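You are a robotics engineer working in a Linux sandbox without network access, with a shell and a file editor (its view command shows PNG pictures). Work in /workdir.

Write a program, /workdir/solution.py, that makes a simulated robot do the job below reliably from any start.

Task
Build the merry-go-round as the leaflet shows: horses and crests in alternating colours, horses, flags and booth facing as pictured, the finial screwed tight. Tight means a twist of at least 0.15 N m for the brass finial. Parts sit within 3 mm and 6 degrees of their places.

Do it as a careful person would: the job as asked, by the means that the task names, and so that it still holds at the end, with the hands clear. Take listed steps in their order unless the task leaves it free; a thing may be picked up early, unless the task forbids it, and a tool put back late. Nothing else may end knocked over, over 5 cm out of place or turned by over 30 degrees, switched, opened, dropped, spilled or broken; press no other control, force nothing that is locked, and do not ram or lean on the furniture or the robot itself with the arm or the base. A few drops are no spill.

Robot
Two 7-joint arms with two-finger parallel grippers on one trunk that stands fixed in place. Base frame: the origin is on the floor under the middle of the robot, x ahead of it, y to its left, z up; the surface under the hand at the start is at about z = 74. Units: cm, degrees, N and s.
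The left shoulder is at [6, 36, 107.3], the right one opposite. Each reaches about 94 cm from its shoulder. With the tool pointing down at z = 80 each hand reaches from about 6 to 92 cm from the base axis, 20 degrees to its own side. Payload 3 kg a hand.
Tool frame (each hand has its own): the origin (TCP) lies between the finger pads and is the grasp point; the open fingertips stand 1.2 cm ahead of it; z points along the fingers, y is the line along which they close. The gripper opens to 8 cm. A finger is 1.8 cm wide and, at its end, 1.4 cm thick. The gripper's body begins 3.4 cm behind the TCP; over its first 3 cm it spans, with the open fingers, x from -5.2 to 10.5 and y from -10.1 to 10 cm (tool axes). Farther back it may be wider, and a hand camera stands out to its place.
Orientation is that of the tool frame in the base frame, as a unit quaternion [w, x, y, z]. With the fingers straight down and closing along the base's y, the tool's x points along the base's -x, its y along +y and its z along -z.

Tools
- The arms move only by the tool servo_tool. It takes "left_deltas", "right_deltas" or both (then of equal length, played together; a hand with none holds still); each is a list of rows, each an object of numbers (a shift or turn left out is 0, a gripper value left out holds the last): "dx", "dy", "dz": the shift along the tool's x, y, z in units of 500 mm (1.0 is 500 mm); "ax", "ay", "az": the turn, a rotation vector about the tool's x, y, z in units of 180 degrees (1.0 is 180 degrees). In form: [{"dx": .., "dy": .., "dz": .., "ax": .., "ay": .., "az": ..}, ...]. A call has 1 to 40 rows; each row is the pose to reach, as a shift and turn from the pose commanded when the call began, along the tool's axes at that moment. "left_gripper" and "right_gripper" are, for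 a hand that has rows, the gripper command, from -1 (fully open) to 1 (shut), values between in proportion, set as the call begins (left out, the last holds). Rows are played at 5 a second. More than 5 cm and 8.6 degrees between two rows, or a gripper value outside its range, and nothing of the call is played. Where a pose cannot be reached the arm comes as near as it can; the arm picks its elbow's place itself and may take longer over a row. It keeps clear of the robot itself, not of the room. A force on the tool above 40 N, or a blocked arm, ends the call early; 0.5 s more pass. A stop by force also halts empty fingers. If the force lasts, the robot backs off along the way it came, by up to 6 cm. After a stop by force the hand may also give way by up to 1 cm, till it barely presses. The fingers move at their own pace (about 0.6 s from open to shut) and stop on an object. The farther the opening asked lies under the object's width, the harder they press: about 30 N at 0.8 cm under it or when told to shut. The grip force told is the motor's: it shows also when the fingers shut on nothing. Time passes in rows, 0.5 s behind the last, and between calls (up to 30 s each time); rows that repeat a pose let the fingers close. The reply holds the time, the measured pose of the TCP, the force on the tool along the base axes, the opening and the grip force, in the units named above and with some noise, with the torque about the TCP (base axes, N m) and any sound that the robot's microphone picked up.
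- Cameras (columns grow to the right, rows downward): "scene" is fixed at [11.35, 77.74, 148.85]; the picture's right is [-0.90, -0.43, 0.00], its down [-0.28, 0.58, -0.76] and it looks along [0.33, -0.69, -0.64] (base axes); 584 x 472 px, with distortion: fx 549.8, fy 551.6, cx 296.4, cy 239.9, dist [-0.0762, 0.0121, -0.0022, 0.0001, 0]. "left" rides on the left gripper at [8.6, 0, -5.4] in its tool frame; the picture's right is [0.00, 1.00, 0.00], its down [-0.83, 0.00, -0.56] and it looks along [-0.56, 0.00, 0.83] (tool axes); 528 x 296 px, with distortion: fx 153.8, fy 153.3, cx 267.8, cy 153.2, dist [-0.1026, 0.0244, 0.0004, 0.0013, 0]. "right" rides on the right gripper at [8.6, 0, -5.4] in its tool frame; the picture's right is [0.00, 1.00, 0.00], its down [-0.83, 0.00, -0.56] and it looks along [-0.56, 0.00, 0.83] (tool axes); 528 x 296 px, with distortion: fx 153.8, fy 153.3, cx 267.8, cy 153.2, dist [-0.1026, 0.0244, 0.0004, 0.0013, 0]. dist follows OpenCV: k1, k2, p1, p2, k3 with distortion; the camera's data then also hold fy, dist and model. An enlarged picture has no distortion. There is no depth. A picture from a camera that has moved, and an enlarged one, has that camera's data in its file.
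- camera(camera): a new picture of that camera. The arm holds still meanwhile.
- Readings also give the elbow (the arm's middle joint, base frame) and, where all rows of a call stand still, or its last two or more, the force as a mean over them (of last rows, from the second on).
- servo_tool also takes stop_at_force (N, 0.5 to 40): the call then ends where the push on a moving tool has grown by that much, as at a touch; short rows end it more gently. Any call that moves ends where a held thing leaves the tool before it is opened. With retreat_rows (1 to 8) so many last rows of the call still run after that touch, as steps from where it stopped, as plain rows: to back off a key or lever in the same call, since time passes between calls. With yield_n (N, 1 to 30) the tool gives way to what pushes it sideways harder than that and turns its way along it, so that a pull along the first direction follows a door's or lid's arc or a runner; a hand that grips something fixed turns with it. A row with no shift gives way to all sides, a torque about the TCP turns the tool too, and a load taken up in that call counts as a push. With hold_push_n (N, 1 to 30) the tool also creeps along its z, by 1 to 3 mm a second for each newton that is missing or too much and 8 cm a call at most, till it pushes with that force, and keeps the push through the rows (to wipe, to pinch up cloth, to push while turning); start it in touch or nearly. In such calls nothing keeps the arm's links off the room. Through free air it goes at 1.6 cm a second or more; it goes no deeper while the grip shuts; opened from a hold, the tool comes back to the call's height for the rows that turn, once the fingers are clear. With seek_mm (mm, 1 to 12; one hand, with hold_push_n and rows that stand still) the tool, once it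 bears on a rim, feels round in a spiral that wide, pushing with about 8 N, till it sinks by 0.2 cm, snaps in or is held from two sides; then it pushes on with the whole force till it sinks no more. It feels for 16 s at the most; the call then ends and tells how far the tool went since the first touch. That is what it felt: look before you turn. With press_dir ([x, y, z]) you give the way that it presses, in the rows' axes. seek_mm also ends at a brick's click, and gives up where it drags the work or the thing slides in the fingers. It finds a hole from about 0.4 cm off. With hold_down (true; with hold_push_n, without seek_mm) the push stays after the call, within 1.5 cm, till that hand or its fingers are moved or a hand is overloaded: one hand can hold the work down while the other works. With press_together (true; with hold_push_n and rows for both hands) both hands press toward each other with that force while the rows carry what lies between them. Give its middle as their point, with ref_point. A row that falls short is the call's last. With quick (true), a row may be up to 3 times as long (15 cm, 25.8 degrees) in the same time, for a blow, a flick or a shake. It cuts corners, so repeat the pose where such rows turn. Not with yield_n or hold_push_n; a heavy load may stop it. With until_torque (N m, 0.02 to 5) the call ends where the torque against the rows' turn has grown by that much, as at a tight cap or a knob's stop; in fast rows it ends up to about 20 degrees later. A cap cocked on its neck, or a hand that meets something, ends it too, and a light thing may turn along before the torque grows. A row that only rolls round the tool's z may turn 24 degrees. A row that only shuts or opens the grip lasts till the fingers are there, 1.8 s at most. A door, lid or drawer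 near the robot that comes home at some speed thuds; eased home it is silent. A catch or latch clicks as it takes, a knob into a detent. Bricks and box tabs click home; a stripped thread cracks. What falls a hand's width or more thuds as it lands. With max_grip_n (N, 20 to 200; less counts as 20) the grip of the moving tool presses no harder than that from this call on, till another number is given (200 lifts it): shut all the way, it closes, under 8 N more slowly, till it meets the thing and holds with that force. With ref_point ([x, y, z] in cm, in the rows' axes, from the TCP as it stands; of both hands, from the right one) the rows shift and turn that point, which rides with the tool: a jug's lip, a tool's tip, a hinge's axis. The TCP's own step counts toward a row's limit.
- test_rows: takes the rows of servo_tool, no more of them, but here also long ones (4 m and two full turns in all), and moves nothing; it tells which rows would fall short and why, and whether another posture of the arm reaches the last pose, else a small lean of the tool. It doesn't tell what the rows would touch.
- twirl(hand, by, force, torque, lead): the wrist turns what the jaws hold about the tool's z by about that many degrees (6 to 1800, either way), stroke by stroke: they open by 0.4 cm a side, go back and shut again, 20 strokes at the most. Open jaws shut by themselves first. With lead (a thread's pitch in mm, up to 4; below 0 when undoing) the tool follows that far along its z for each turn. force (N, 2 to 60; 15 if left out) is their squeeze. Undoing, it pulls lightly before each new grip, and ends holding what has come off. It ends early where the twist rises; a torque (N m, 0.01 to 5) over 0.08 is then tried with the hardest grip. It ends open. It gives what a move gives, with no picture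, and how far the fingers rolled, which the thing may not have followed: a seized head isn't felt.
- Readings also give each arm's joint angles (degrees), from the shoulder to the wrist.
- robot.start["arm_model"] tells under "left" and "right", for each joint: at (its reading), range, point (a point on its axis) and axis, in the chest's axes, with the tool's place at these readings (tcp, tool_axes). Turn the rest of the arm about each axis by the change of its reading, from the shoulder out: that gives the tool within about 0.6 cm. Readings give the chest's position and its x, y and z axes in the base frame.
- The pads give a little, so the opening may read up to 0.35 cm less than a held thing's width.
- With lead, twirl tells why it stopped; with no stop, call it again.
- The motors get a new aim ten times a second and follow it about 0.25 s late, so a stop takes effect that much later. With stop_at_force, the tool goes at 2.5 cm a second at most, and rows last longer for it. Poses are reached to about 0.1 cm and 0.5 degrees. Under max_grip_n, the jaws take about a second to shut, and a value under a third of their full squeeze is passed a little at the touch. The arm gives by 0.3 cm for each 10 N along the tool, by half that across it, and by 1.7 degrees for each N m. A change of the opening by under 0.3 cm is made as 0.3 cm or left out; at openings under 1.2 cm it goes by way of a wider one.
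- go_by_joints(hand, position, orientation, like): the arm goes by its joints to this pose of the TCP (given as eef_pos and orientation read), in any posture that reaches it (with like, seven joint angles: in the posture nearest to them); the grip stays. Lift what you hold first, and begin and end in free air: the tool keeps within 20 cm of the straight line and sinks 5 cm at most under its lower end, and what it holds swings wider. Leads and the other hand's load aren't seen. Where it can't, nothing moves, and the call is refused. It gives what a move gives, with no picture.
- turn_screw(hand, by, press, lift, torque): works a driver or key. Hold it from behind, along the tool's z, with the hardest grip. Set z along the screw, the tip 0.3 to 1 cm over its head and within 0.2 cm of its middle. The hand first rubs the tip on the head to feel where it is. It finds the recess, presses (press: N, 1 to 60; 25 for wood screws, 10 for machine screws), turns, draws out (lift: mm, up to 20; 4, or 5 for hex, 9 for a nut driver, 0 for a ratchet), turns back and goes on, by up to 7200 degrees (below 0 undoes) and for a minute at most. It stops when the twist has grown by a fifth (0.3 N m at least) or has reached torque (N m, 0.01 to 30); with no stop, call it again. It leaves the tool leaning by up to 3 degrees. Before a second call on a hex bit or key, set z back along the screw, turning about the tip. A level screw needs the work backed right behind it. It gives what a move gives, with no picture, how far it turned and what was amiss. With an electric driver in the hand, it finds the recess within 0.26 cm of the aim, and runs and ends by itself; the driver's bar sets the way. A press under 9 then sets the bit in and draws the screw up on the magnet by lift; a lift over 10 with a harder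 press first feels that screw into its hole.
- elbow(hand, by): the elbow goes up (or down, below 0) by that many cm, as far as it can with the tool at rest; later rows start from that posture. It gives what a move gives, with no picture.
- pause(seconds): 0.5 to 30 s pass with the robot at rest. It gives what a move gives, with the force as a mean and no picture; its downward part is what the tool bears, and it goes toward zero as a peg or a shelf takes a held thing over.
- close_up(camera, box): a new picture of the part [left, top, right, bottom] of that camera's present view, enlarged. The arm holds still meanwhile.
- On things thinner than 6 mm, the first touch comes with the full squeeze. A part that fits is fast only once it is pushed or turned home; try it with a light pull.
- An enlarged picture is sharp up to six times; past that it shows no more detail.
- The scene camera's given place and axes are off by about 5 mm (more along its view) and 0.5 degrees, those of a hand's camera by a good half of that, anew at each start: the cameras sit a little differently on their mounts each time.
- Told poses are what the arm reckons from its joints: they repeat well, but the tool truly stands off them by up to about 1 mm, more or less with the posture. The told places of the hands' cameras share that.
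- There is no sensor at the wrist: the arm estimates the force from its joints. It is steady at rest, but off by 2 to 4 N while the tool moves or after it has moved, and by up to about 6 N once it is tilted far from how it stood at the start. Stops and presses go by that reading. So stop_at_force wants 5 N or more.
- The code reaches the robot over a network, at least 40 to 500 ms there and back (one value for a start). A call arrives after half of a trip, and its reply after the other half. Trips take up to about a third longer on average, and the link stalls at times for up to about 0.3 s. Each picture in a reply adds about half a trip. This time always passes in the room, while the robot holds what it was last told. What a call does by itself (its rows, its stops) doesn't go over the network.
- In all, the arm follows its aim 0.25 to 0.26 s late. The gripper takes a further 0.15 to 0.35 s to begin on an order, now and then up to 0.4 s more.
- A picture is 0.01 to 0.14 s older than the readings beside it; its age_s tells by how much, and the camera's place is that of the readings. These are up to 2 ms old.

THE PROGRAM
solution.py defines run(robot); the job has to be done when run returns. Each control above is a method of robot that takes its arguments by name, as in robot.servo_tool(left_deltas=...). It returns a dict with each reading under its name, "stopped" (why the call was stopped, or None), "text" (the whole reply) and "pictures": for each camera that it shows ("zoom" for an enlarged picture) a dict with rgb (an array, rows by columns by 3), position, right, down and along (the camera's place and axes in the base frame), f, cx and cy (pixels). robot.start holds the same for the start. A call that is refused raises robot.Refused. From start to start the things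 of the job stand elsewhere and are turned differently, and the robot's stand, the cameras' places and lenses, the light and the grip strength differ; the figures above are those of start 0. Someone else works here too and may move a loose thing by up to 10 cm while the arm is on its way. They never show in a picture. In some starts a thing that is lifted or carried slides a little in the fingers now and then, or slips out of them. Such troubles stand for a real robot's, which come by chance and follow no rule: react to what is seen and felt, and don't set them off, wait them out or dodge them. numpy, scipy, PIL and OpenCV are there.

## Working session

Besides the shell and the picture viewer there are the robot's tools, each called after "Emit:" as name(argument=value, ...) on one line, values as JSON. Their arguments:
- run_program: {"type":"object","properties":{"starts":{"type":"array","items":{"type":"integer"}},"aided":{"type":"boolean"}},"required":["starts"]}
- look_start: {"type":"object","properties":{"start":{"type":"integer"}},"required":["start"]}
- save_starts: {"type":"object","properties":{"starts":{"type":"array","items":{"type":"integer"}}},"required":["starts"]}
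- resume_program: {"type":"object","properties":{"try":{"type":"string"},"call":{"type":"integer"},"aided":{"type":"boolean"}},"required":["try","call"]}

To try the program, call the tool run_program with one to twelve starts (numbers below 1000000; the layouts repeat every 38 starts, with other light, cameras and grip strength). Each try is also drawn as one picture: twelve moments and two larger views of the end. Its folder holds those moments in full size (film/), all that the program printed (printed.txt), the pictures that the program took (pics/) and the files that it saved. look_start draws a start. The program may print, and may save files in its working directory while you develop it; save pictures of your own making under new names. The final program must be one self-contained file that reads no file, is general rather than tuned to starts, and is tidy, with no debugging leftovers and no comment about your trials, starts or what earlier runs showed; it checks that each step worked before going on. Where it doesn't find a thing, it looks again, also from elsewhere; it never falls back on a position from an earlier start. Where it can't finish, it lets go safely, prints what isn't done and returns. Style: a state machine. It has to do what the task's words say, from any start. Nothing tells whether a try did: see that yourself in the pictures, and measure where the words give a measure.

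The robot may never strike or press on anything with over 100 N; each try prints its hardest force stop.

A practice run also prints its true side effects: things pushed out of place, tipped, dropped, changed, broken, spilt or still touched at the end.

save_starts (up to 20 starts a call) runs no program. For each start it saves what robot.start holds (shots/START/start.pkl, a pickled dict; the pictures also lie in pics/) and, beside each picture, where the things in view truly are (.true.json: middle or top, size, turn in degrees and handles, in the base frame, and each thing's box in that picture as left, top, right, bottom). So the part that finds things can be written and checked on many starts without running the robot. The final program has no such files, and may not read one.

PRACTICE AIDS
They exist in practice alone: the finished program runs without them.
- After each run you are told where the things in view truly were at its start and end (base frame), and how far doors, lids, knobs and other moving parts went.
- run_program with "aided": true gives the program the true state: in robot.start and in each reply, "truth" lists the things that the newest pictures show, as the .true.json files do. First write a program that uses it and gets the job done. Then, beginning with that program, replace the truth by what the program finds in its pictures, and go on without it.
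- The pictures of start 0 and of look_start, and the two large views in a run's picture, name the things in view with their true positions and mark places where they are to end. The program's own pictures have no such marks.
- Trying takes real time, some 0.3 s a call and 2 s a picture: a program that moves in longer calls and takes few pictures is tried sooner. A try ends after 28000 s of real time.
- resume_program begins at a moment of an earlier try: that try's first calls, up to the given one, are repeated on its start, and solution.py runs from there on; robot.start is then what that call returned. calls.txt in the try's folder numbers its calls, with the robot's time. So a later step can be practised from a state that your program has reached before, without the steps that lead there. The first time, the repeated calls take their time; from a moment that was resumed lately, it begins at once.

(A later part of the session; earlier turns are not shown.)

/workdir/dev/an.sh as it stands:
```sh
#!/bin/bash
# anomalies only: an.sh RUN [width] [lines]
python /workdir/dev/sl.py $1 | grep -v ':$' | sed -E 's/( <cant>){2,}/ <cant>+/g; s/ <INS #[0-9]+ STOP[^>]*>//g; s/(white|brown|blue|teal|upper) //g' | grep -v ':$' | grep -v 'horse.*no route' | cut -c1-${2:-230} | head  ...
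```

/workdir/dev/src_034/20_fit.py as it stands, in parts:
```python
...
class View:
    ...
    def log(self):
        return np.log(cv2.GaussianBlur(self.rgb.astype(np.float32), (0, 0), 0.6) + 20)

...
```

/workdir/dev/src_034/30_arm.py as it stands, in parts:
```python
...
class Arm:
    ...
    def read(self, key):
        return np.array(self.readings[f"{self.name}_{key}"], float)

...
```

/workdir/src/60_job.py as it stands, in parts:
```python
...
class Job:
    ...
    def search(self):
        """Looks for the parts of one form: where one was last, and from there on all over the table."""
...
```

```bash
cd /workdir; ls runs/034_start80 | head -20; grep -n "call 581" runs/034_start80/log.txt | head; awk '/APPROACH call 581/{f=1} f{print; n++} n>42{exit}' runs/034_start80/log.txt | cut -c1-210; cat dev/mv.py | head -40
```

```text
calls.txt
film
film.png
fits.pkl
log.txt
pics
printed.txt
solution.py
st
views.pkl
821:PLAN call 581 real 1087
822:APPROACH call 581 real 1099 booth right REST at [ 51.56 -46.86  77.08] yaws 81 -90 leans 0 0 cost 6.16 None
APPROACH call 581 real 1099 booth right REST at [ 51.56 -46.86  77.08] yaws 81 -90 leans 0 0 cost 6.16 None
  #583 servo_tool r rows 26 t 996 pos [ 51.25 -46.86  84.68] F [-0.3  1.   0. ] Tz -0.12 gap 4.42 gf 0.0 J [   3   11  -16  144    7   25 -100]  
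    fit booth       v[584] s0.60 e 0.83 p 0.93 n  233 d [ 0.03  0.01 -0.02 -0.41  0.25 -0.66]   0.3s
GRASP call 584 real 1109
  #585 servo_tool r rows 17 t 1000 pos [ 51.65 -46.82  78.69] F [-0.7  1.1 -0.3] Tz -0.04 gap 4.42 gf 0.1 J [   0   22  -11  142   13   17 -103]  
    fit booth       v[586] s0.20 e 0.92 p 0.66 n  146 d [-0.01  0.1  -0.03  0.53 -0.06 -0.27]   0.1s
  #587 servo_tool r rows 3 t 1002 pos [ 51.64 -46.82  78.7 ] F [-0.7  1.1  0.4] Tz -0.06 gap 2.1 gf 44.0 J [   0   22  -11  142   13   17 -103]  
LIFT call 587 real 1112
  #588 servo_tool r rows 7 t 1004 pos [ 51.65 -46.82  79.88] F [-1.3  1.4 -0.9] Tz -0.10 gap 2.1 gf 44.1 J [   0   20  -12  142   12   18 -102]  
  #589 servo_tool r rows 5 t 1006 pos [ 51.61 -46.78  81.65] F [-0.9  0.3  0.1] Tz -0.07 gap 2.1 gf 44.1 J [   2   17  -13  143   10   21 -101]  
    fit booth       v[590] s0.08 e 0.64 p 0.79 n  185 d [ 0.01  0.06 -0.06 -0.46  0.54  1.43]   0.1s
    fit booth       v[590] s0.40 e 0.76 p 0.69 n  184 d [-0.06  0.02  0.03 -1.12 -0.74 -0.02]   0.0s
CARRY call 590 real 1115
  #592 servo_tool r rows 26 t 1012 pos [ 72.   -46.83  81.83] F [-2.  -0.4 -1.1] Tz -0.04 gap 2.1 gf 43.9 J [ 24  50 -40  96  39  51  52]  
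  #593 servo_tool r rows 6 t 1014 pos [ 68.36 -46.96  81.35] F [-0.7  1.6 -1.1] Tz -0.14 gap 2.1 gf 43.7 J [ 28  47 -42 104  42  48  53]  
ALIGN call 593 real 1120
    fit booth       v[594] s0.08 e 0.45 p 0.61 n  145 d [-0.04  0.03 -0.04 -0.05 -0.04  0.81]   0.1s
    fit booth       v[594] s0.40 e 0.73 p 0.62 n  146 d [-0.04  0.03  0.03 -1.37  0.28  0.11]   0.0s
  #595 servo_tool r rows 6 t 1016 pos [ 68.36 -46.94  79.45] F [-0.8  0.9 -0.3] Tz 0.04 gap 2.1 gf 43.7 J [ 27  48 -40 104  43  46  53]  
    fit booth       v[596] s0.08 e 0.51 p 0.64 n  159 d [-0.04  0.04 -0.04 -0.09 -0.07  1.1 ]   0.1s
    fit booth       v[596] s0.40 e 0.75 p 0.64 n  159 d [-0.03  0.02  0.02 -1.44  0.2  -0.26]   0.0s
  #597 servo_tool r rows 2 t 1017 pos [ 68.35 -46.94  79.17] F [-1.1  1.   0.4] Tz -0.07 gap 2.1 gf 43.8 J [ 27  49 -40 104  43  46  53]  
INSERT call 597 real 1124
  #598 servo_tool r rows 5 t 1019 pos [ 68.36 -46.91  78.79] F [-1.3  1.1  0.2] Tz -0.12 gap 2.1 gf 43.7 J [ 27  49 -40 104  44  46  53]  
RELEASE call 598 real 1125
  #599 servo_tool r rows 3 t 1020 pos [ 68.37 -46.93  78.8 ] F [-1.1  0.7 -0.1] Tz -0.11 gap 3.3 gf 0.1 J [ 27  49 -40 103  43  46  54]  
  #600 servo_tool r rows 10 t 1023 pos [ 68.6  -46.94  84.78] F [-0.8  0.3 -0.1] Tz -0.25 gap 3.3 gf 0.1 J [ 30  43 -44 104  39  50  56]  
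CHECK call 600 real 1128
    fit booth       v[601] s0.60 e 0.14 p 0.05 n  211 BAD d [ 0.76  1.05  0.05 -0.35  0.32  0.74]   0.1s
  #603 servo_tool r rows 8 t 1025 pos [ 67.52 -45.8   86.49] F [-1.1  1.  -0.3] Tz -0.12 gap 3.3 gf 0.0 J [ 28  36 -40 109  32  46  25]  
    fit booth       v[601, 604] s0.60 e 0.10 p 0.07 n  363 BAD d [ 0.82 -1.79  0.21  0.34  0.36  0.71]   0.2s
    fit booth       v[601, 604] s0.60 e 0.08 p 0.05 n  493 BAD d [ 0.79  0.98 -0.04  0.07  0.14  0.9 ]   0.4s
SEARCH call 604 real 1156
  #606 servo_tool r rows 20 t 1048 pos [ 53.57 -55.59  97.25] F [-1.5  0.8 -0.2] Tz -0.09 gap 7.96 gf 0.0 J [ 23   0 -47 136  13  39 -63]  
  #610 servo_tool r rows 11 t 1052 pos [ 49.47 -40.15  97.44] F [-0.7  0.4  0. ] Tz -0.09 gap 7.96 gf 0.0 J [ 11 -16 -18 155 -18  28  28]  
  #614 servo_tool r rows 11 t 1055 pos [ 62.63 -31.03  97.33] F [-1.   0.6  0.5] Tz -0.04 gap 7.96 gf 0.0 J [ 14   9  -7 123 -12  47  85]  
  #618 servo_tool r rows 13 t 1058 pos [ 64.6  -45.68  94.61] F [-0.4  1.5 -0.2] Tz -0.02 gap 7.96 gf 0.0 J [ -1  22 -10 105   6  65   7]  
    fit booth       v[607, 608, 611, 612, 615, 616, 619, 620] s0.60 e 0.04 p 0.05 n  404 BAD d [ 1.16 -0.22  0.09  0.04  0.23 -0.33]   1.4s
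  gather booth 0/1 4s
  gather booth 1/1 11s
       booth [ 70.56 -42.24  89.7 ] yaw 159 tilt 79 
  #622 servo_tool r rows 12 t 1078 pos [ 69.15 -42.72  99.14] F [-1.2  0.9 -0.2] Tz -0.07 gap 7.96 gf 0.1 J [ -2  20  -4 104   2  56 -22]  
  #625 servo_tool r rows 12 t 1081 pos [ 69.7  -41.07  99.12] F [-1.3 -0.2 -1.2] Tz -0.05 gap 7.96 gf 0.0 J [  7  20 -13 104   5  56  47]  
"""python mv.py RUN:n[r] ... -> pics/a.png ; crops to the last fitted thing with 'c'"""
from vf import *
ims=[]; cache={}
for a in sys.argv[1:]:
    r,n=a.split(':'); r=r if '_' in r else glob.glob('/workdir/runs/*_start'+r)[-1].split('/')[-1]
    if r not in cache: cache={r:(getviews(r),list(many(rdir(r)+'/fits.pkl')))}
    V,F=cache[r]; k=int(n.rstrip('rb')); k=min(V,key=lambda q:abs(q-k)); v=asview(V[k]); fs=[f for f in F if k in f['views']]; items=[]
    if fs and not n.endswith('r'): items=[(KINDS[q].shape,p) for q,p,_ in fs[-1]['world'] if q not in('mat','leaflet')]
    cover=np.concatenate([carry(p,s.triangles) for s,p in items]+[carry(v.tool,hand_triangles(v.gap))])
    ims.append(overlay(v,items,1.2 if len(sys.argv)>5 else 1.6,cover)[::-1,::-1])
mont(ims,3 if len(ims)>4 else min(len(ims),2),1,'/workdir/pics/a.png',sys.argv[1:])
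```

```bash
cd /workdir/dev; python mv.py 80:584 80:596 80:601r 80:604r; ls ../runs/034_start80/film
```

```text
00_0s.png
01_49s.png
02_126s.png
03_202s.png
04_322s.png
05_510s.png
06_783s.png
07_972s.png
08_1197s.png
09_1510s.png
10_1879s.png
11_2253s.png
```

View /workdir/pics/a.png

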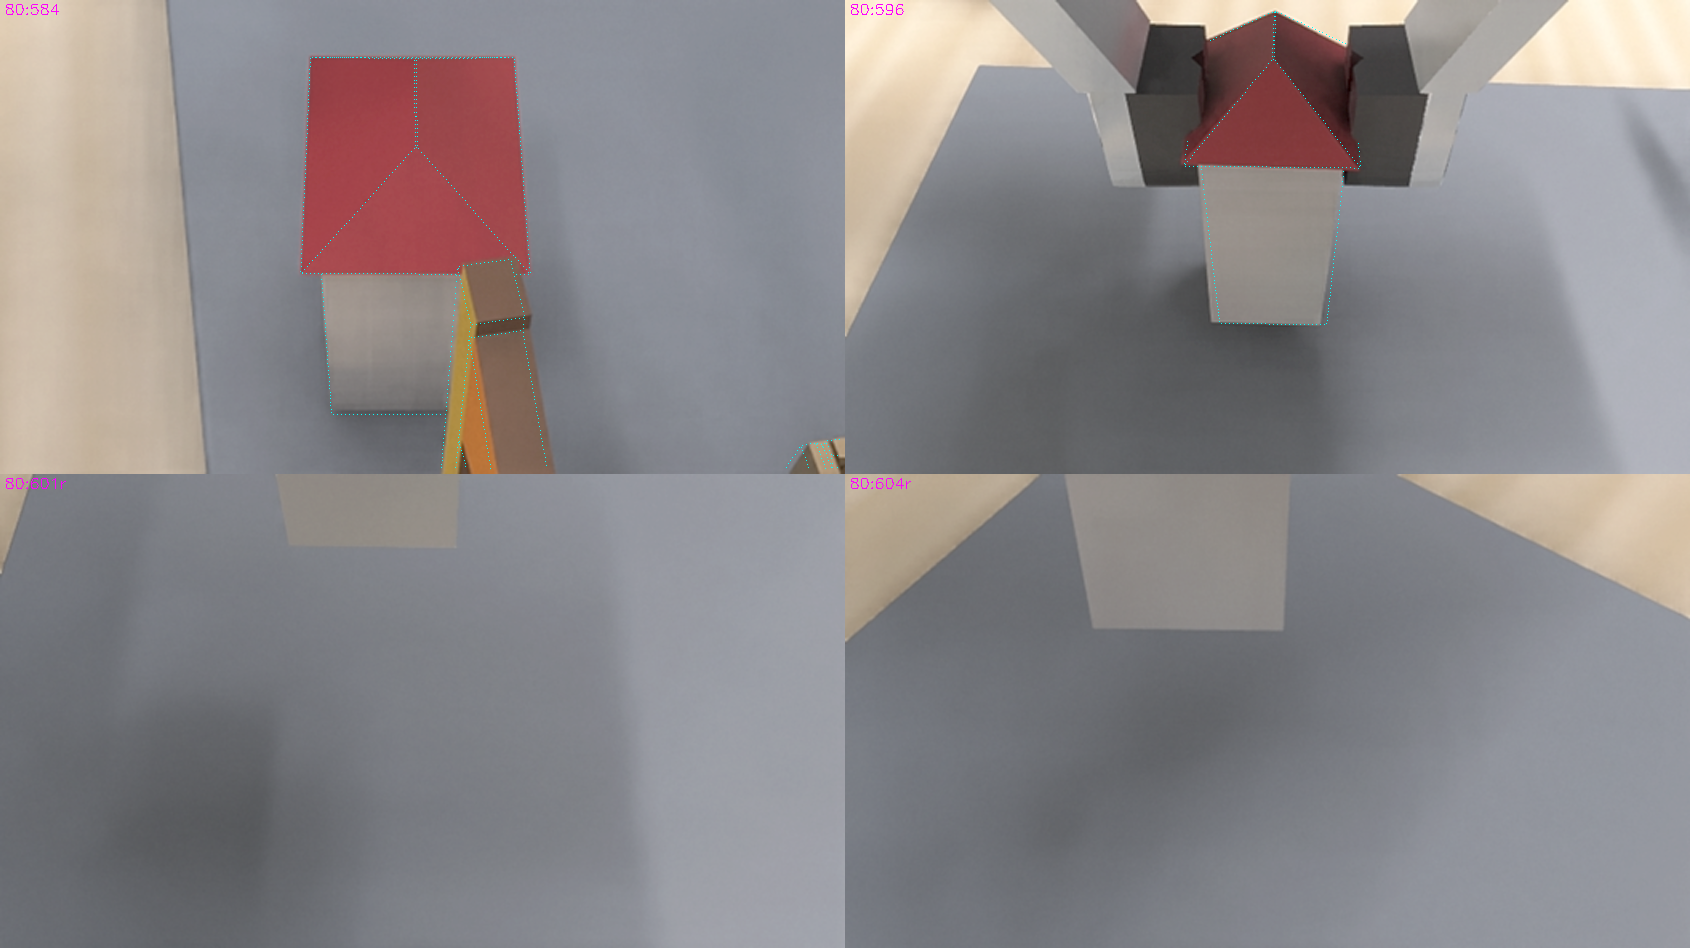

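View /workdir/runs/034_start80/film/07_972s.png

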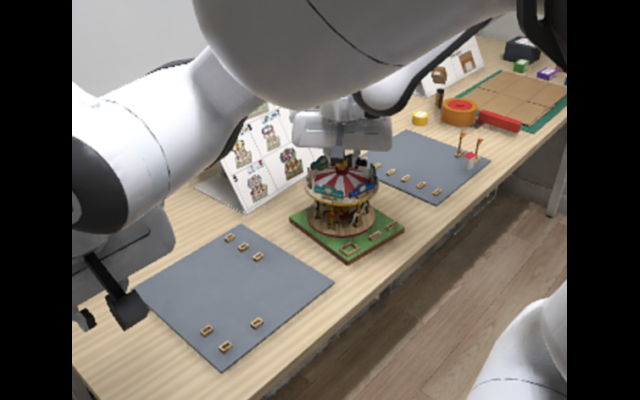

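```bash
cd /workdir/dev; python mv.py 80:590 80:594 80:607r 80:608r 80:612r 80:620r; sed -n '/^    def let_go/,/^$/p;/^    def set_gap/,/^$/p' ../src/30_arm.py
```

```text
    def let_go(self, gap):
        if self.load:
            self.load.pass_to(None)
        self.load = None
        self.set_gap(gap)

    def set_gap(self, gap, **options):
        return self.play([self.aim] * 3, gap=gap, **options)
```

View /workdir/pics/a.png

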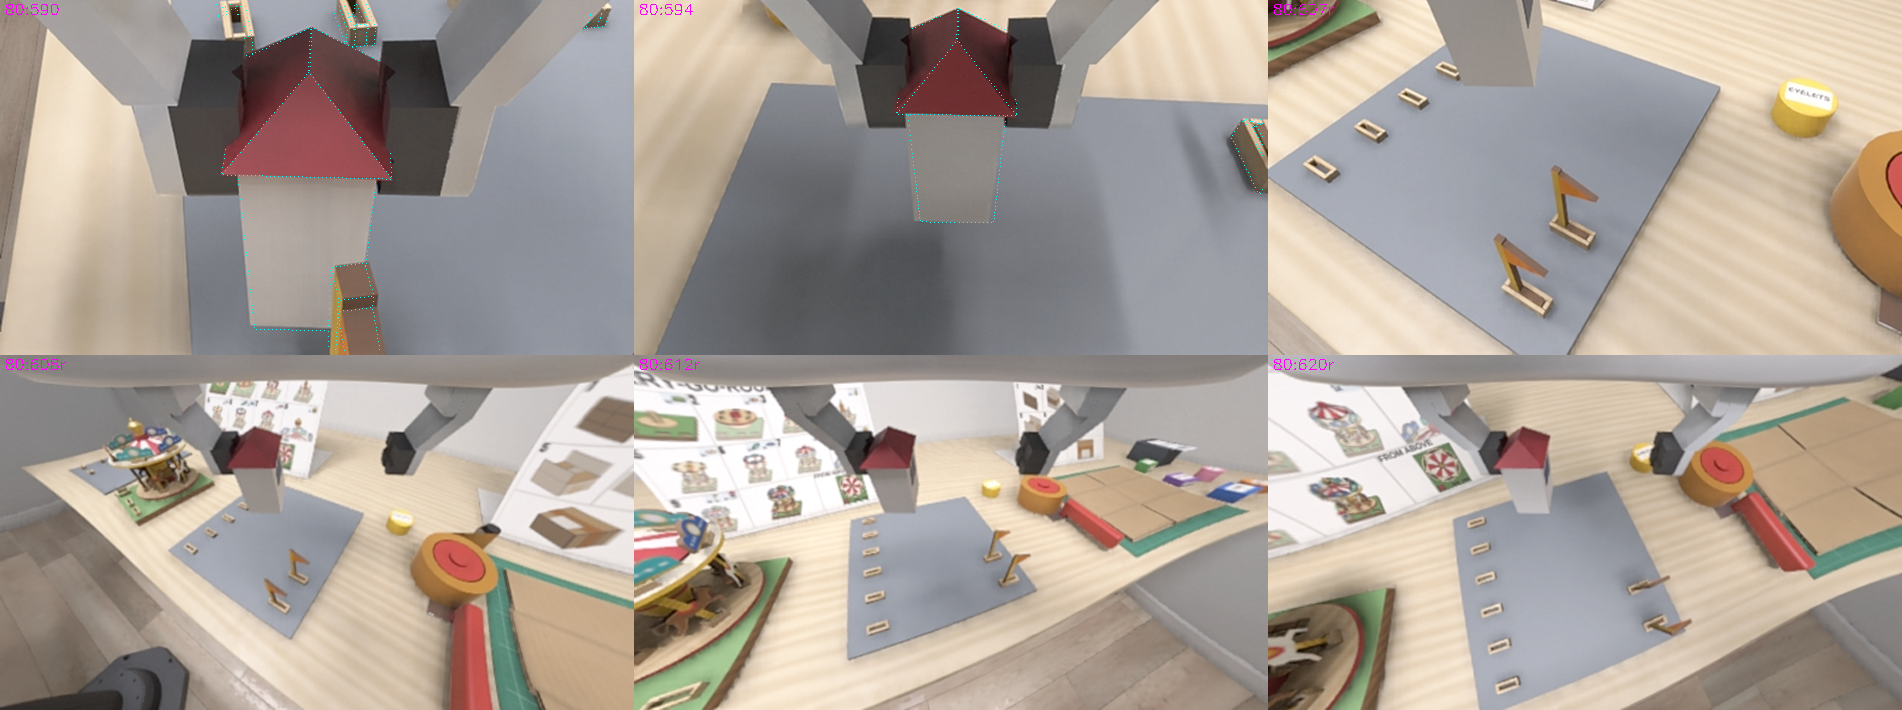

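```bash
cd /workdir; cat src/30_arm.py
```

```text
# ---------------------------------------------------------------- arms

SIDE = {"left": 1, "right": -1}
MOUNT = shift(8.6, 0, -5.5) @ turn(y=-34.2) @ turn(z=90)
ARM_LENGTH = 71.8
EMPTY_GAP = 0.12
ROW_UNITS = np.array([50.0, 50.0, 50.0, 180.0, 180.0, 180.0])


def finger_boxes(gap):
    """Rounded boxes in the tool's frame, as (pose, half sizes, radius)."""
    pieces = ((0.9, 0.0, 1.42, -0.8, 1.29, 0.45), (1.05, 0.65, 2.15, -2.0, -0.5, 0.2),
              (1.05, 0.5, 2.75, -3.6, -1.8, 0.2))
    return [(shift(0, side * (gap + y0 + y1) / 2, (z0 + z1) / 2), (x, (y1 - y0) / 2, (z1 - z0) / 2), radius)
            for side in (1, -1) for x, y0, y1, z0, z1, radius in pieces]


PALM = [(shift(z=-5.5), (2.3, 10.2, 2.1), 0.5), (shift(z=-8.25), (3.1, 10.2, 2.25), 0.5),
        (shift(-4.0, 0, -6.05), (1.35, 1.75, 1.95), 0.1)]
BRACKETS = [(shift(9.2, 0, -6.55) @ turn(y=-34.2), (1.15, 1.15, 2.15), 0.1),
            (shift(5.4, 0, -8.3) @ turn(y=-21), (3.0, 0.9, 0.9), 0.1),
            (shift(z=-17), (4.6, 4.6, 7.2), 2.0), (shift(0, 4.5, -13.5), (3.0, 4.5, 2.5), 1.0)]


def box_shape(boxes):
    return joined(prism(centred(2 * x, 2 * y), -z, z).at(pose) for pose, (x, y, z), _ in boxes)


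@lru_cache
def hand_triangles(gap):
    return box_shape(finger_boxes(gap) + PALM).triangles


def pad_shape(gap):
    """The finger pads, whose edges show where the camera sits on the hand."""
    arc = ring(0.5, 12)[:4] + (0.4, 0.79)
    pad = prism(np.array(mirrored([(0.9, -0.44), *arc])), -gap / 2 - 0.925, -gap / 2 - 0.012, crease=0)
    seam = line([(0.45, gap / 2 + 0.925), (-0.79, gap / 2 + 0.925)], 0.9, closed=False)
    pad = pad.at(turn(x=90)) + seam.at(turn(y=90))
    shanks = box_shape([box for box in finger_boxes(gap) if box[0][2, 3] < 0])
    return pad + pad.at(np.diag([1.0, -1.0, 1.0, 1.0])) + Shape(shanks.triangles)


def between(start, end, step, angle, long_way=False):
    """Poses from one to another, easing in and out, no farther apart than a step and an angle."""
    qz, qw = Rotation.from_matrix(end[:3, :3] @ start[:3, :3].T).as_quat()[2:]
    yaw = wrap(np.degrees(2 * np.arctan2(qz, qw)))
    lean = untwist(turn(z=-yaw) @ end @ inv(start))[3:]
    if long_way:
        yaw -= np.copysign(360, yaw)
    travel = end[:3, 3] - start[:3, 3]
    count = int(np.ceil(max(norm(travel) / step, (abs(yaw) + norm(lean)) / angle, 1)))
    speeds = np.r_[0.4, np.ones(count - 1), 0.6] if count > 1 else np.ones(1)
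    poses = []
    for share in np.cumsum(speeds) / speeds.sum():
        pose = turn(z=share * yaw) @ turn(*(share * lean)) @ start
        pose[:3, 3] = start[:3, 3] + share * travel
        poses.append(pose)
    return poses


class Chain:
    """An arm's joints, to tell beforehand where it can go."""

    def __init__(self, model, chest):
        self.at, self.range = np.array(model["at"]), np.array(model["range"])
        self.points, self.axes = np.array(model["point"]), unit(np.array(model["axis"]))
        self.rest = shift(*model["tcp"])
        self.rest[:3, :3] = Rotation.from_matrix(np.array(model["tool_axes"]).T).as_matrix()
        self.chest = chest
        tool, points, _ = self.forward(self.at)
        self.shoulder, self.wrist = points[1], carry(inv(tool), points[4])

    def forward(self, joints):
        """The tool's pose, and a point on each joint's axis with that axis."""
        frame, points, axes = self.chest, [], []
        for point, axis, angle in zip(self.points, self.axes, joints - self.at):
            points.append(carry(frame, point))
            axes.append(frame[:3, :3] @ axis)
            step = turn(*(axis * angle))
            step[:3, 3] = point - step[:3, :3] @ point
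            frame = frame @ step
        return frame @ self.rest, np.array(points), np.array(axes)

    def stretch(self, tool):
        """How far the wrist stands from the shoulder, at the least, for a pose of the tool."""
        x, y, z = carry(inv(tool), self.shoulder)
        return float(np.hypot(np.hypot(x, y) - norm(self.wrist[:2]), z - self.wrist[2]))

    def reaches(self, *tools):
        return max(map(self.stretch, tools)) < ARM_LENGTH

    def follow(self, pose, joints):
        """The joint angles for a pose that the least motion leads to, or None."""
        low, high = self.range.T
        for _ in range(12):
            tool, points, axes = self.forward(joints)
            error = np.r_[(pose[:3, 3] - tool[:3, 3]) / 30, np.radians(untwist(pose @ inv(tool))[3:])]
            if norm(error) < 0.005:
                return joints
            jacobian = np.c_[np.cross(axes, tool[:3, 3] - points) / 30, axes].T
            for _ in range(2):
                change = np.degrees(jacobian.T @ np.linalg.solve(jacobian @ jacobian.T + 1e-3 * np.eye(6), error))
                jacobian[:, ((joints <= low) & (change < 0)) | ((joints >= high) & (change > 0))] = 0
            joints = np.clip(joints + np.clip(change, -15, 15), low, high)
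        return None

    def strain(self, joints):
        """Grows from zero as joints near their limits or the arm stretches out."""
        slack = np.minimum(joints - self.range[:, 0], self.range[:, 1] - joints)
        slack[3] = min(2 * slack[3], (joints[3] - 30) / 2)
        return float((np.maximum(1 - slack / 20, 0) ** 2).sum())

    def trace(self, poses, joints):
        """The joint angles at each pose of a path, or None if the arm cannot follow it."""
        postures = []
        for pose in poses:
            joints = self.follow(pose, joints)
            if joints is None:
                return None
            postures.append(joints)
        return postures


class Dropped(Exception):
    """A part has left the fingers."""


class Arm:
    """One arm with its gripper and camera."""

    def __init__(self, robot, name, readings):
        self.robot, self.name, self.readings = robot, name, readings
        chest = shift(*readings["chest position"])
        chest[:3, :3] = np.array(readings["chest axes"]).T
        self.chain = Chain(robot.start["arm_model"][name], chest)
        self.lens = robot.start["pictures"][name]
        self.mount, self.cast = MOUNT, (0.0, 0.0)
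        self.aim, self.load = self.pose, None

    def read(self, key):
        return np.array(self.readings[f"{self.name}_{key}"], float)

    @property
    def pose(self):
        pose = shift(*self.read("eef_pos"))
        pose[:3, :3] = Rotation.from_quat(np.roll(self.read("orientation"), -1)).as_matrix()
        return pose

    @property
    def joints(self):
        return self.read("joint angles")

    @property
    def gap(self):
        return float(self.read("finger_gap"))

    def call(self, control, **arguments):
        reply = getattr(self.robot, control)(**arguments)
        self.readings.update(reply)
        if self.load and self.gap < EMPTY_GAP:
            self.aim = self.pose
            raise Dropped
        return reply

    def take(self, thing, local):
        self.load, thing.carrier, thing.local = thing, self, local

    def let_go(self, gap):
        if self.load:
            self.load.pass_to(None)
        self.load = None
        self.set_gap(gap)

    def act(self, control, **arguments):
        """Calls a control that moves the arm in its own way."""
        reply = self.call(control, hand=self.name, **arguments)
        self.aim = self.pose
        return reply

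    def rows(self, poses):
        """Poses as the argument of a call. Its rows count from the last aim, and may turn past a half turn."""
        steps = [np.zeros(6)]
        for pose in poses:
            step = untwist(inv(self.aim) @ pose)
            steps.append(min(step, step - np.r_[0, 0, 0, 360 * unit(step[3:])], key=lambda s: norm(s - steps[-1])))
        keys = "dx", "dy", "dz", "ax", "ay", "az"
        return {f"{self.name}_deltas": [dict(zip(keys, (step / ROW_UNITS).tolist())) for step in steps[1:]]}

    def can_follow(self, poses):
        with suppress(self.robot.Refused):
            return "every row is in reach" in self.robot.test_rows(**self.rows(poses[::-1 - len(poses) // 40][::-1]))
        return False

    def play(self, poses, gap=None, **options):
        """Goes through poses; tells why it stopped early, if it did."""
        while poses:
            count = next((i for i, pose in enumerate(poses) if i == 40 or apart(self.aim, pose)[1] > 165), len(poses))
            options.update(self.rows(poses[:count]))
            if gap is not None:
                options[f"{self.name}_gripper"] = float(np.clip(1 - gap / 4, -1, 1))
            stopped = self.call("servo_tool", **options)["stopped"]
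            aim, poses = poses[count - 1], poses[count - 1:] if count < len(poses) else []
            self.aim = aim if not stopped and near(aim, self.pose, 0.12, 0.6) else self.pose
            if stopped or not near(aim, self.pose, 0.8, 4):
                return stopped or "fell short"
        return None

    def move(self, *stops, step=2.0, angle=6.0, **options):
        """Goes straight from stop to stop and comes to rest."""
        poses = [self.aim]
        for stop in stops:
            poses += between(poses[-1], stop, step, angle)
        return self.play(poses[1:] + poses[-1:], **options)

    def set_gap(self, gap, **options):
        return self.play([self.aim] * 3, gap=gap, **options)

    def view_of(self, picture):
        """The camera's axes are told more finely than the tool's."""
        tool = self.pose
        axes = np.c_[picture["right"], picture["down"], picture["along"]]
        tool[:3, :3] = Rotation.from_matrix(axes @ MOUNT[:3, :3].T).as_matrix()
        return View(picture, tool, self.mount, self.gap, self.cast)

    def look(self):
        return self.view_of(self.call("camera", camera=self.name)["pictures"][self.name])

    def look_closely(self, points, margin=1.15):
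        """An enlarged picture that holds these points of the base frame."""
        wide = View(self.lens, self.pose, self.mount, self.gap)
        pixels = np.clip(wide.project(np.reshape(points, (-1, 3))), 0, wide.size)
        low, high = pixels.min(0), pixels.max(0)
        half = wide.size / 2 * np.clip(margin * ((high - low) / wide.size).max(), 1 / 6, 0.8)
        middle = np.clip((low + high) / 2, half, wide.size - half)
        box = np.round(np.r_[middle - half, middle + half]).astype(int).tolist()
        return self.view_of(self.call("close_up", camera=self.name, box=box)["pictures"]["zoom"])
```

```bash
cd /workdir; cat > dev/g1.py <<'E'
import re,glob,sys
for d in sorted(glob.glob('/workdir/runs/0[23]*')):
    try: L=open(d+'/log.txt').read().split('\n')
    except: continue
    cur=None;out=[]
    for i,l in enumerate(L):
        if l.startswith('APPROACH'): cur=l
        if l.startswith('LIFT call') and cur and ' booth ' in cur:
            m=re.search(r'pos \[(.*?)\].*gap (\S+) gf (\S+)',L[i-1]); w=re.search(r'(seat|REST).*leans (\S+) (\S+)',cur)
            if m: out.append('%s l%s z%.1f g%s f%.0f'%(w[1][0],w[2],float(m[1].split()[2]),m[2],float(m[3])))
    if out: print(d.split('/')[-1].replace('start',''),' | '.join(out))
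E
python dev/g1.py | cut -c1-170 | tail -60
```

```text
024_1 R l0 z77.4 g1.96 f28 | s l30 z77.3 g2.55 f28
025_0 s l30 z77.4 g2.55 f30
025_3 s l36 z77.4 g2.53 f44
025_7 s l36 z77.5 g2.55 f36
027_78 R l0 z77.4 g1.98 f23 | R l0 z77.3 g1.98 f24 | s l30 z77.3 g2.55 f24
027_81 R l23 z75.4 g2.57 f30 | R l4 z76.3 g4.69 f29 | R l47 z76.4 g2.57 f28 | s l40 z77.3 g2.57 f29
027_86 R l48 z75.6 g2.55 f26 | s l45 z77.2 g2.55 f27
027_90 s l35 z77.4 g2.56 f24
027_92 s l32 z76.0 g1.94 f34 | R l45 z78.4 g1.94 f35 | s l30 z77.5 g2.56 f35
027_96 s l55 z77.2 g2.57 f24 | s l35 z78.5 g2.57 f25
030_26 s l30 z77.3 g2.54 f41
030_27 s l47 z75.8 g2.92 f24
030_28 R l0 z78.0 g2.27 f22 | s l30 z77.3 g2.57 f22
030_29 s l25 z78.7 g2.9 f22
030_30 R l28 z75.8 g2.9 f36 | s l30 z78.7 g2.88 f36
030_32 R l0 z77.4 g1.95 f34 | s l30 z77.4 g2.55 f34
030_33 s l35 z77.4 g2.58 f20
030_34 s l35 z77.4 g2.54 f39
031_44 R l1 z76.7 g2.55 f28 | s l31 z78.6 g2.89 f28
031_49 s l45 z77.3 g1.98 f22
031_51 s l48 z75.8 g2.56 f24
031_53 R l33 z75.8 g2.55 f31 | s l30 z77.4 g2.55 f31
031_55 s l30 z77.3 g2.52 f44
031_56 R l27 z76.0 g2.92 f31 | s l40 z78.6 g2.92 f31
031_69 R l2 z76.2 g2.52 f34 | s l23 z76.5 g2.54 f34
031_74 R l47 z75.8 g2.55 f40 | s l30 z78.7 g2.89 f40
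031_75 R l30 z77.5 g2.55 f39 | s l30 z78.7 g2.87 f39
034_100 s l44 z76.5 g1.92 f39
034_111 R l30 z77.4 g1.95 f26 | s l30 z77.5 g2.57 f26
034_139 s l30 z77.4 g2.58 f20
034_38 s l30 z77.4 g2.58 f20
034_39 s l30 z77.4 g2.55 f32
034_41 s l31 z78.6 g2.9 f30
034_45 s l36 z77.3 g2.54 f45
034_80 R l0 z78.7 g2.1 f44
034_82 s l30 z76.7 g2.54 f43
034_87 s l45 z78.6 g2.3 f34
034_88 s l35 z77.4 g2.55 f43
034_95 s l36 z77.3 g2.55 f28
```

```bash
cd /workdir; dev/an.sh 034_start38 330 12; dev/an.sh 034_start111 300 24
```

```text
== 034_start38
 FIND_PLINTH m0.90 m0.88 <SUR no route> <SUR no route>
#127 horse r y0>60: [APP horse v132 e0.87 p0.97 d[-0.22 0.03 0.09 0.06 0.6 0.17]]
#149 horse r y1>120: [APP horse v152 e0.86 p0.68 d[-0.24 0. 0.09 -0.05 0.37 -1. ]] [ALI horse v161 e0.90 p0.59 d[-0.14 -0.01 0.22 -0.01 -0.79 0.47]]
#168 horse l y-0>-180: [ALI horse v183 e0.93 p0.97 d[-0.15 -0. 0.24 0.1 -1.19 0.24]]
#211 horse l y-0>-59: INSPECT
#251 column r y7>-0: [APP column v257 e0.92 p0.95 d[-0.01 0.01 0.07 0.02 0.34 29.91]]
#320 crest r y93>-30: [APP crest v323 e0.74 p0.01 d[-0.29 0.04 0. 0.04 -0.83 -0.15]] [GRA crest v325 e0.87 p0.65 d[ 0.4 0.03 0.08 -0.01 0.58 0.18]]
#339 crest r y95>30: [APP crest v342 e0.86 p0.01 d[-0.23 0.12 0. 0.22 0.06 -0.4 ]]
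#377 crest r y-87>-30: [APP crest v383 e0.93 p0.01 d[-0.25 -0.12 0.01 -0.09 0.37 0.7 ]]
#399 crest r y93>29: [APP crest v405 e0.92 p0.00 d[-0.34 0.14 0.01 0.1 0.37 0.83]]
#448 finial r y83>-1: [REG plinth v475 e0.87 p0.93 d[-0.05 0.04 0.03 0.04 -0.02 -2.92]] r0.0/0.16 r0.0/0.15 r4.2/0.05 r4.8/0.03
== 034_start111
 FIND_PLINTH m0.79 m0.85 <SUR no route> <SUR no route> (deck [ 62.05 -43.3 75.34] yaw 30 tilt 5)
#59 plinth r REST y-18>0: [APP plinth v64 e0.35 p0.42 BAD d[ 1.85 -0.24 0.04 -0.06 0.44 0.79]] SEARCH [SEA plinth v86 e0.84 p0.98 d[3.38 4.73 0.01 0.05 0.25 0.79]]
#238 horse l y1>-60: INSPECT
#322 crest r y96>-89: [CHE crest v342 e0.81 p0.04 d[ 0.03 -0.06 0.09 -0.28 1.27 179.55]]
#475 finial r y90>0: [REG plinth v502 e0.76 p0.90 d[-0. 0.1 -0.04 0.13 0.08 -4.57]] r0.0/0.18 r0.0/0.09 r0.0/0.04 r3.2/-0.02 <SCR #589 STOP stopped in ro> r4.2/-0.05
#597 booth r y-31>-3 l25>25: <APP no route> <APP no route>
#601 booth l y149>177 l60>60: <cant>+ <APP no route> <cant>+ <APP no route>
#685 booth r y-31>-3 l35>35: <APP no route> <APP no route>
#687 booth l y-31>-3 l45>45: <cant>+ <APP no route> <cant>+ <APP no route>
#766 booth l y149>177 l60>60: <cant>+ <APP no route> <cant>+ <APP no route>
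#850 booth l y149>177 l45>45: <cant>+ <APP no route> <cant>+ <APP no route>
#926 booth l y149>177 l45>45: <cant>+ <APP no route> <cant>+ <APP no route>
#1002 booth l y-31>-3 l40>40: <cant>+ <APP no route> <cant>+ <APP no route>
#1074 booth r y149>177 l35>35: <APP no route> <APP no route>
#1074 booth r y149>177 l35>35: <APP no route> <APP no route>
#1093 booth r y1>-3 l30>30: [ALI plinth v1113 e0.70 p0.53 d[-0.03 0.12 0.13 0.16 -0.05 3.19]]
#1122 flag r y7>-0 l40>40: <APP no route> <APP no route>
#1151 flag r y5>-0 l41>40: <cant> [CHE flag v1181 e0.81 p0.99 d[ 0.01 0.03 0.04 5.14 -0.03 -0.24]] INSPECT <INS no route> <INS no route> <INS no route> <INS no route> <INS no route> <INS no route> <INS no route> <INS no route> <INS no route> <INS no route> <INS no route> <INS no route> <INS no route
```

```bash
cd /workdir; awk '/APPROACH call 597/{f=1} f{print; n++} n>22{exit}' runs/034_start111/log.txt | cut -c1-330; ls runs/034_start111/st | tail -30 | tr '\n' ' '; echo; tail -32 runs/034_start38/log.txt | cut -c1-150; cat dev/r1.py
```

```text
APPROACH call 597 real 1292 booth right seat at [ 34.05 -47.02  76.89] yaws -31 -3 leans 25 25 cost 6.34 [ 59.28 -48.24 -70.4  138.75 -48.25  70.39  18.03]
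  #599 servo_tool r rows 19 t 1254 pos [ 47.72 -49.99 102.01] F [-0.3 -0.3 -0.1] Tz -0.12 gap 3.53 gf 0.1 J [-14 -15  -5 143  -2  52 -17]  
  #600 go_by_joints r rows 0 t 1257 pos [ 48.01 -50.06 101.99] F [ 0.1 -0.5  1. ] Tz 0.04 gap 3.53 gf 0.1 J [ 57 -44 -70 139 -45  68  16]  
  NO ROUTE right [ 31.35 -45.48  82.61] yaw -31 tilt 25
  #601 go_by_joints r rows 0 t 1260 pos [ 48.   -50.06 101.98] F [ 0.  -0.5  0.9] Tz 0.06 gap 3.53 gf 0.1 J [ 57 -44 -70 139 -45  68  16]  
  NO ROUTE right [ 31.35 -45.48  82.61] yaw -31 tilt 25
PLAN call 601 real 1323
APPROACH call 601 real 1451 booth left seat at [ 34.05 -47.02  76.89] yaws 149 177 leans 60 60 cost 7.19 None
  CANT follow 46 left hand would fall short: row 17, 18, 19, 20, 21, 22, 23 (row 17: the arm would meet the other arm; short by 1.2 cm and 3.0 degrees; no clear posture reaches the last pose from here; it does with the tool turned by [-6.0, 4.0, -13.0] degrees about the base a
  CANT follow 48 left hand would fall short: row 18, 19, 20, 21, 22, 23, 24 (row 18: the arm would meet the other arm; short by 2.4 cm and 5.0 degrees; no clear posture reaches the last pose from here; it does with the tool turned by [-6.0, 4.0, -13.0] degrees about the base a
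  CANT follow 50 left hand would fall short: row 20, 21, 22, 23, 24, 25 (row 20: the arm would meet the other arm; short by 1.6 cm and 4.0 degrees; no clear posture reaches the last pose from here; it does with the tool turned by [-6.0, 4.0, -13.0] degrees about the base axes)
  CANT follow 51 left hand would fall short: row 20, 21, 22, 23, 24, 25, 26 (row 20: the arm would meet the other arm; short by 2.2 cm and 5.0 degrees; no clear posture reaches the last pose from here; it does with the tool turned by [-6.0, 4.0, -13.0] degrees about the base a
  CANT follow 53 left hand would fall short: row 20, 21, 22, 23, 24, 25, 26, 27 (row 20: the arm would meet the other arm; short by 3.1 cm and 8.0 degrees; no clear posture reaches the last pose from here; it does with the tool turned by [-6.0, 4.0, -13.0] degrees about the ba
  CANT follow 50 left hand would fall short: row 21, 22, 23, 24, 25 (row 21: the arm would meet the other arm; short by 2.5 cm and 7.0 degrees; no clear posture reaches the last pose from here; it does with the tool turned by [-6.0, 4.0, -13.0] degrees about the base axes)
  CANT follow 51 left hand would fall short: row 22, 23, 24, 25, 26 (row 22: the arm would meet the other arm; short by 1.3 cm and 2.0 degrees; no clear posture reaches the last pose from here; it does with the tool turned by [-6.0, 4.0, -13.0] degrees about the base axes)
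  CANT follow 55 left hand would fall short: row 22, 23, 24, 25, 26, 27, 28 (row 22: the arm would meet the other arm; short by 4.1 cm and 11.0 degrees; no clear posture reaches the last pose from here; it does with the tool turned by [-6.0, 4.0, -13.0] degrees about the base 
  CANT follow 51 left hand would fall short: row 21, 22, 23, 24, 25, 26 (row 21: the arm would meet the other arm; short by 1.0 cm and 2.0 degrees; no clear posture reaches the last pose from here; it does with the tool turned by [-6.0, 4.0, -13.0] degrees about the base axes)
  CANT follow 51 left hand would fall short: row 18, 19, 20, 21, 22, 23, 24, 25, 26 (row 18: the arm would meet the other arm; short by 2.4 cm and 5.0 degrees; no clear posture reaches the last pose from here; it does with the tool turned by [-6.0, 4.0, -13.0] degrees about th
  CANT follow 56 left hand would fall short: row 22, 23, 24, 25, 26, 27, 28 (row 22: the arm would meet the other arm; short by 3.2 cm and 9.0 degrees; no clear posture reaches the last pose from here; it does with the tool turned by [-6.0, 4.0, -13.0] degrees about the base a
  CANT follow 57 left hand would fall short: row 23, 24, 25, 26, 27, 28, 29 (row 23: the arm would meet the other arm; short by 1.0 cm and 2.0 degrees; no clear posture reaches the last pose from here; it does with the tool turned by [-6.0, 4.0, -13.0] degrees about the base a
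  CANT follow 53 left hand would fall short: row 21, 22, 23, 24, 25, 26, 27 (row 21: the arm would meet the other arm; short by 1.3 cm and 3.0 degrees; no clear posture reaches the last pose from here; it does with the tool turned by [-6.0, 4.0, -13.0] degrees about the base a
  CANT follow 55 left hand would fall short: row 22, 23, 24, 25, 26, 27, 28 (row 22: the arm would meet the other arm; short by 1.4 cm and 3.0 degrees; no clear posture reaches the last pose from here; it does with the tool turned by [-6.0, 4.0, -13.0] degrees about the base a
  CANT follow 52 left hand would fall short: row 18, 19, 20, 21, 22, 23, 24, 25, 26 (row 18: the arm would meet the other arm; short by 3.9 cm and 10.0 degrees; no clear posture reaches the last pose from here; it does with the tool turned by [-6.0, 4.0, -13.0] degrees about t
0536_SCREW.pkl 0544_SCREW.pkl 0555_SCREW.pkl 0566_SCREW.pkl 0577_SCREW.pkl 0588_SCREW.pkl 0597_PLAN.pkl 0601_PLAN.pkl 0685_PLAN.pkl 0687_PLAN.pkl 0766_PLAN.pkl 0850_PLAN.pkl 0926_PLAN.pkl 1002_PLAN.pkl 1074_PLAN.pkl 1083_CARRY.pkl 1085_ALIGN.pkl 1093_PLAN.pkl 1110_CARRY.pkl 1112_ALIGN.pkl 1122_PLAN.pkl 1126_PLAN.pkl 1138_CARRY.pkl 1142_ALIGN.pkl 1151_PLAN.pkl 1169_CARRY.pkl 1172_ALIGN.pkl 1181_INSPECT.pkl 1181_PLAN.pkl 1217_PLAN.pkl 
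  #619 servo_tool r rows 18 t 1253 pos [ 40.87 -35.9   96.52] F [ 1.9 -0.5 -0.5] Tz 0.15 gap 7.98 gf 0.2 J [-19 -27  21 162  13  45  84]  
  #623 servo_tool r rows 22 t 1259 pos [ 42.66 -52.22  96.54] F [-0.1 -0.5  1.2] Tz 0.05 gap 7.98 gf 0.1 J [ -3 -17 -22 153  -9  43 -82]  
  #624 servo_tool r rows 8 t 1261 pos [ 43.12 -56.51  96.48] F [0.5 1.8 0.5] Tz 0.04 gap 7.98 gf 0.1 J [   2  -14  -31  149  -11   43 -127]  
    fit flag        v[612, 613, 616, 617, 620, 621, 625, 626] s0.60 e 0.88 p 0.56 n  372 d [ 0.06 -0.01  0.04 -0.03  0.25 -1.21] lean 0.4  1.0s
    fit flag        v[612, 613, 616, 617, 620, 621, 625, 626] s0.60 e 0.86 p 0.73 n  364 d [ 0.03 -0.02  0.02 -0.21  0.32 -0.54] lean 0.4  0.3s
  gather flag 0/0 0s
  gather flag 0/0 0s
PLAN call 626 real 1397
APPROACH call 626 real 1427 flag right seat at [ 35.23 -46.75  78.2 ] yaws 4 -1 leans 40 40 cost 4.25 None
  NO ROUTE right [ 31.07 -45.89  82.56] yaw 4 tilt 40
  #628 servo_tool r rows 20 t 1278 pos [ 48.09 -49.95 101.94] F [ 1.  -0.7 -0.7] Tz -0.04 gap 7.98 gf 0.0 J [ -9 -14  -9 142  -3  52 -16]  
  NO ROUTE right [ 31.07 -45.89  82.56] yaw 4 tilt 40
PLAN call 628 real 1446
APPROACH call 628 real 1472 flag right seat at [ 35.23 -46.75  78.2 ] yaws -176 179 leans 45 45 cost 5.96 None
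  NO ROUTE right [ 30.65 -45.92  82.39] yaw -176 tilt 45
  NO ROUTE right [ 30.65 -45.92  82.39] yaw -176 tilt 45
PLAN call 628 real 1483
SEARCH call 628 real 1496
  #630 servo_tool r rows 16 t 1304 pos [ 33.38 -61.98  97.22] F [ 2.4 -0.9 -0.4] Tz 0.19 gap 7.98 gf 0.0 J [  -6  -25  -42  154  -10   49 -104]  
  NO ROUTE right [ 20.88 -52.02  97.34] yaw 16 tilt 14
  NO ROUTE right [ 26.04 -36.9   97.25] yaw -34 tilt 10
  #634 servo_tool r rows 13 t 1311 pos [ 36.36 -47.54  94.54] F [1.3 0.6 0.7] Tz 0.17 gap 7.98 gf 0.1 J [-12 -22  -6 160 -11  52 -26]  
  #638 servo_tool r rows 18 t 1317 pos [ 39.06 -35.97  96.47] F [ 1.6 -0.6  1.1] Tz 0.13 gap 7.98 gf 0.0 J [-18 -31  20 165  14  46  73]  
  #642 servo_tool r rows 22 t 1323 pos [ 43.72 -51.7   96.54] F [1.5 0.7 0.1] Tz 0.08 gap 7.98 gf 0.1 J [ -2 -15 -22 152  -8  44 -91]  
  #643 servo_tool r rows 8 t 1326 pos [ 44.92 -55.86  96.53] F [ 0.3  1.4 -1.1] Tz 0.01 gap 7.98 gf 0.0 J [   3  -11  -30  147   -8   43 -137]  
    fit flag        v[631, 632, 635, 636, 639, 640, 644, 645] s0.60 e 0.87 p 0.56 n  344 d [-0.    0.01 -0.05 -0.19  0.02  0.32] lean 0.6  0.9s
    fit flag        v[631, 632, 635, 636, 639, 640, 644, 645] s0.60 e 0.83 p 0.66 n  352 d [ 0.01  0.03 -0.03  0.06  0.13 -1.13] lean 0.4  0.2s
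  gather flag 0/0 0s
  gather flag 0/0 0s
PLAN call 645 real 1527
FINISH call 645 real 1527
  #647 servo_tool r rows 21 t 1333 pos [ 48.04 -49.95 101.95] F [ 0.5  0.  -0.1] Tz 0.03 gap 7.98 gf 0.0 J [ -9 -14  -9 142  -3  52 -16]  
from st import *
from p4 import desc
import os
def explain(job,th,margin=0.6):
    P=Planner(job.world,job.arms.values(),[],margin)
    print(th.kind.name,th.middle,'yaw %.0f tilt %.0f'%(yaw_of(th.pose),tilt_of(th.pose)),'near',[(t.kind.name,(t.middle-th.middle).round().astype(int).tolist()) for t in job.world.things if t is not th and norm(t.middle-th.middle)<20 and (t.kind.grips or t.kind is MAT)][:6])
    rows={}
    for st in th.kind.alike(th.pose):
      for g in th.kind.grips:
        p=st@g.pose
        if not is_workable(p): continue
        r=[a.name[0] for a in job.arms.values() if a.chain.reaches(p)]
        s,gap=P.opening(P.room_without(),p,g)
        k=(desc(p),g.width,round(p[2,1],1))
        if k not in rows or s>rows[k][0]: rows[k]=(round(s,2),k,''.join(r),why(job,None,p,gap)[-2:] if s<0.15 else '')
    for r in sorted(rows.values(),reverse=True)[:10]: print('  ',r)
def first(r):
    d=rdir(r); f=sorted(glob.glob(d+'/st/*_PLAN.pkl'))[0]; job=loadstate(r,int(os.path.basename(f)[:4]))
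    for s,l in zip(job.seats[-3:],(BOOTH_SEAT,*FLAG_SEATS)): s.local=l
    for th in job.world.all_of(FINIAL):
        fix={'030_start36':((57.94,-8.37),-150),'030_start63':((41.3,-32.75),-20)}.get(r)
        if fix: th.pose=standing(*fix[0],job.world.table,fix[1])@FINIAL.rests()[2]
    return job
if __name__=='__main__':
    job=first(sys.argv[1]); dryrun(job,True,16); print('plinth',job.plinth.thing.middle,yaw_of(job.plinth.thing.pose)); explain(job,job.world.all_of(FINIAL)[0])
```

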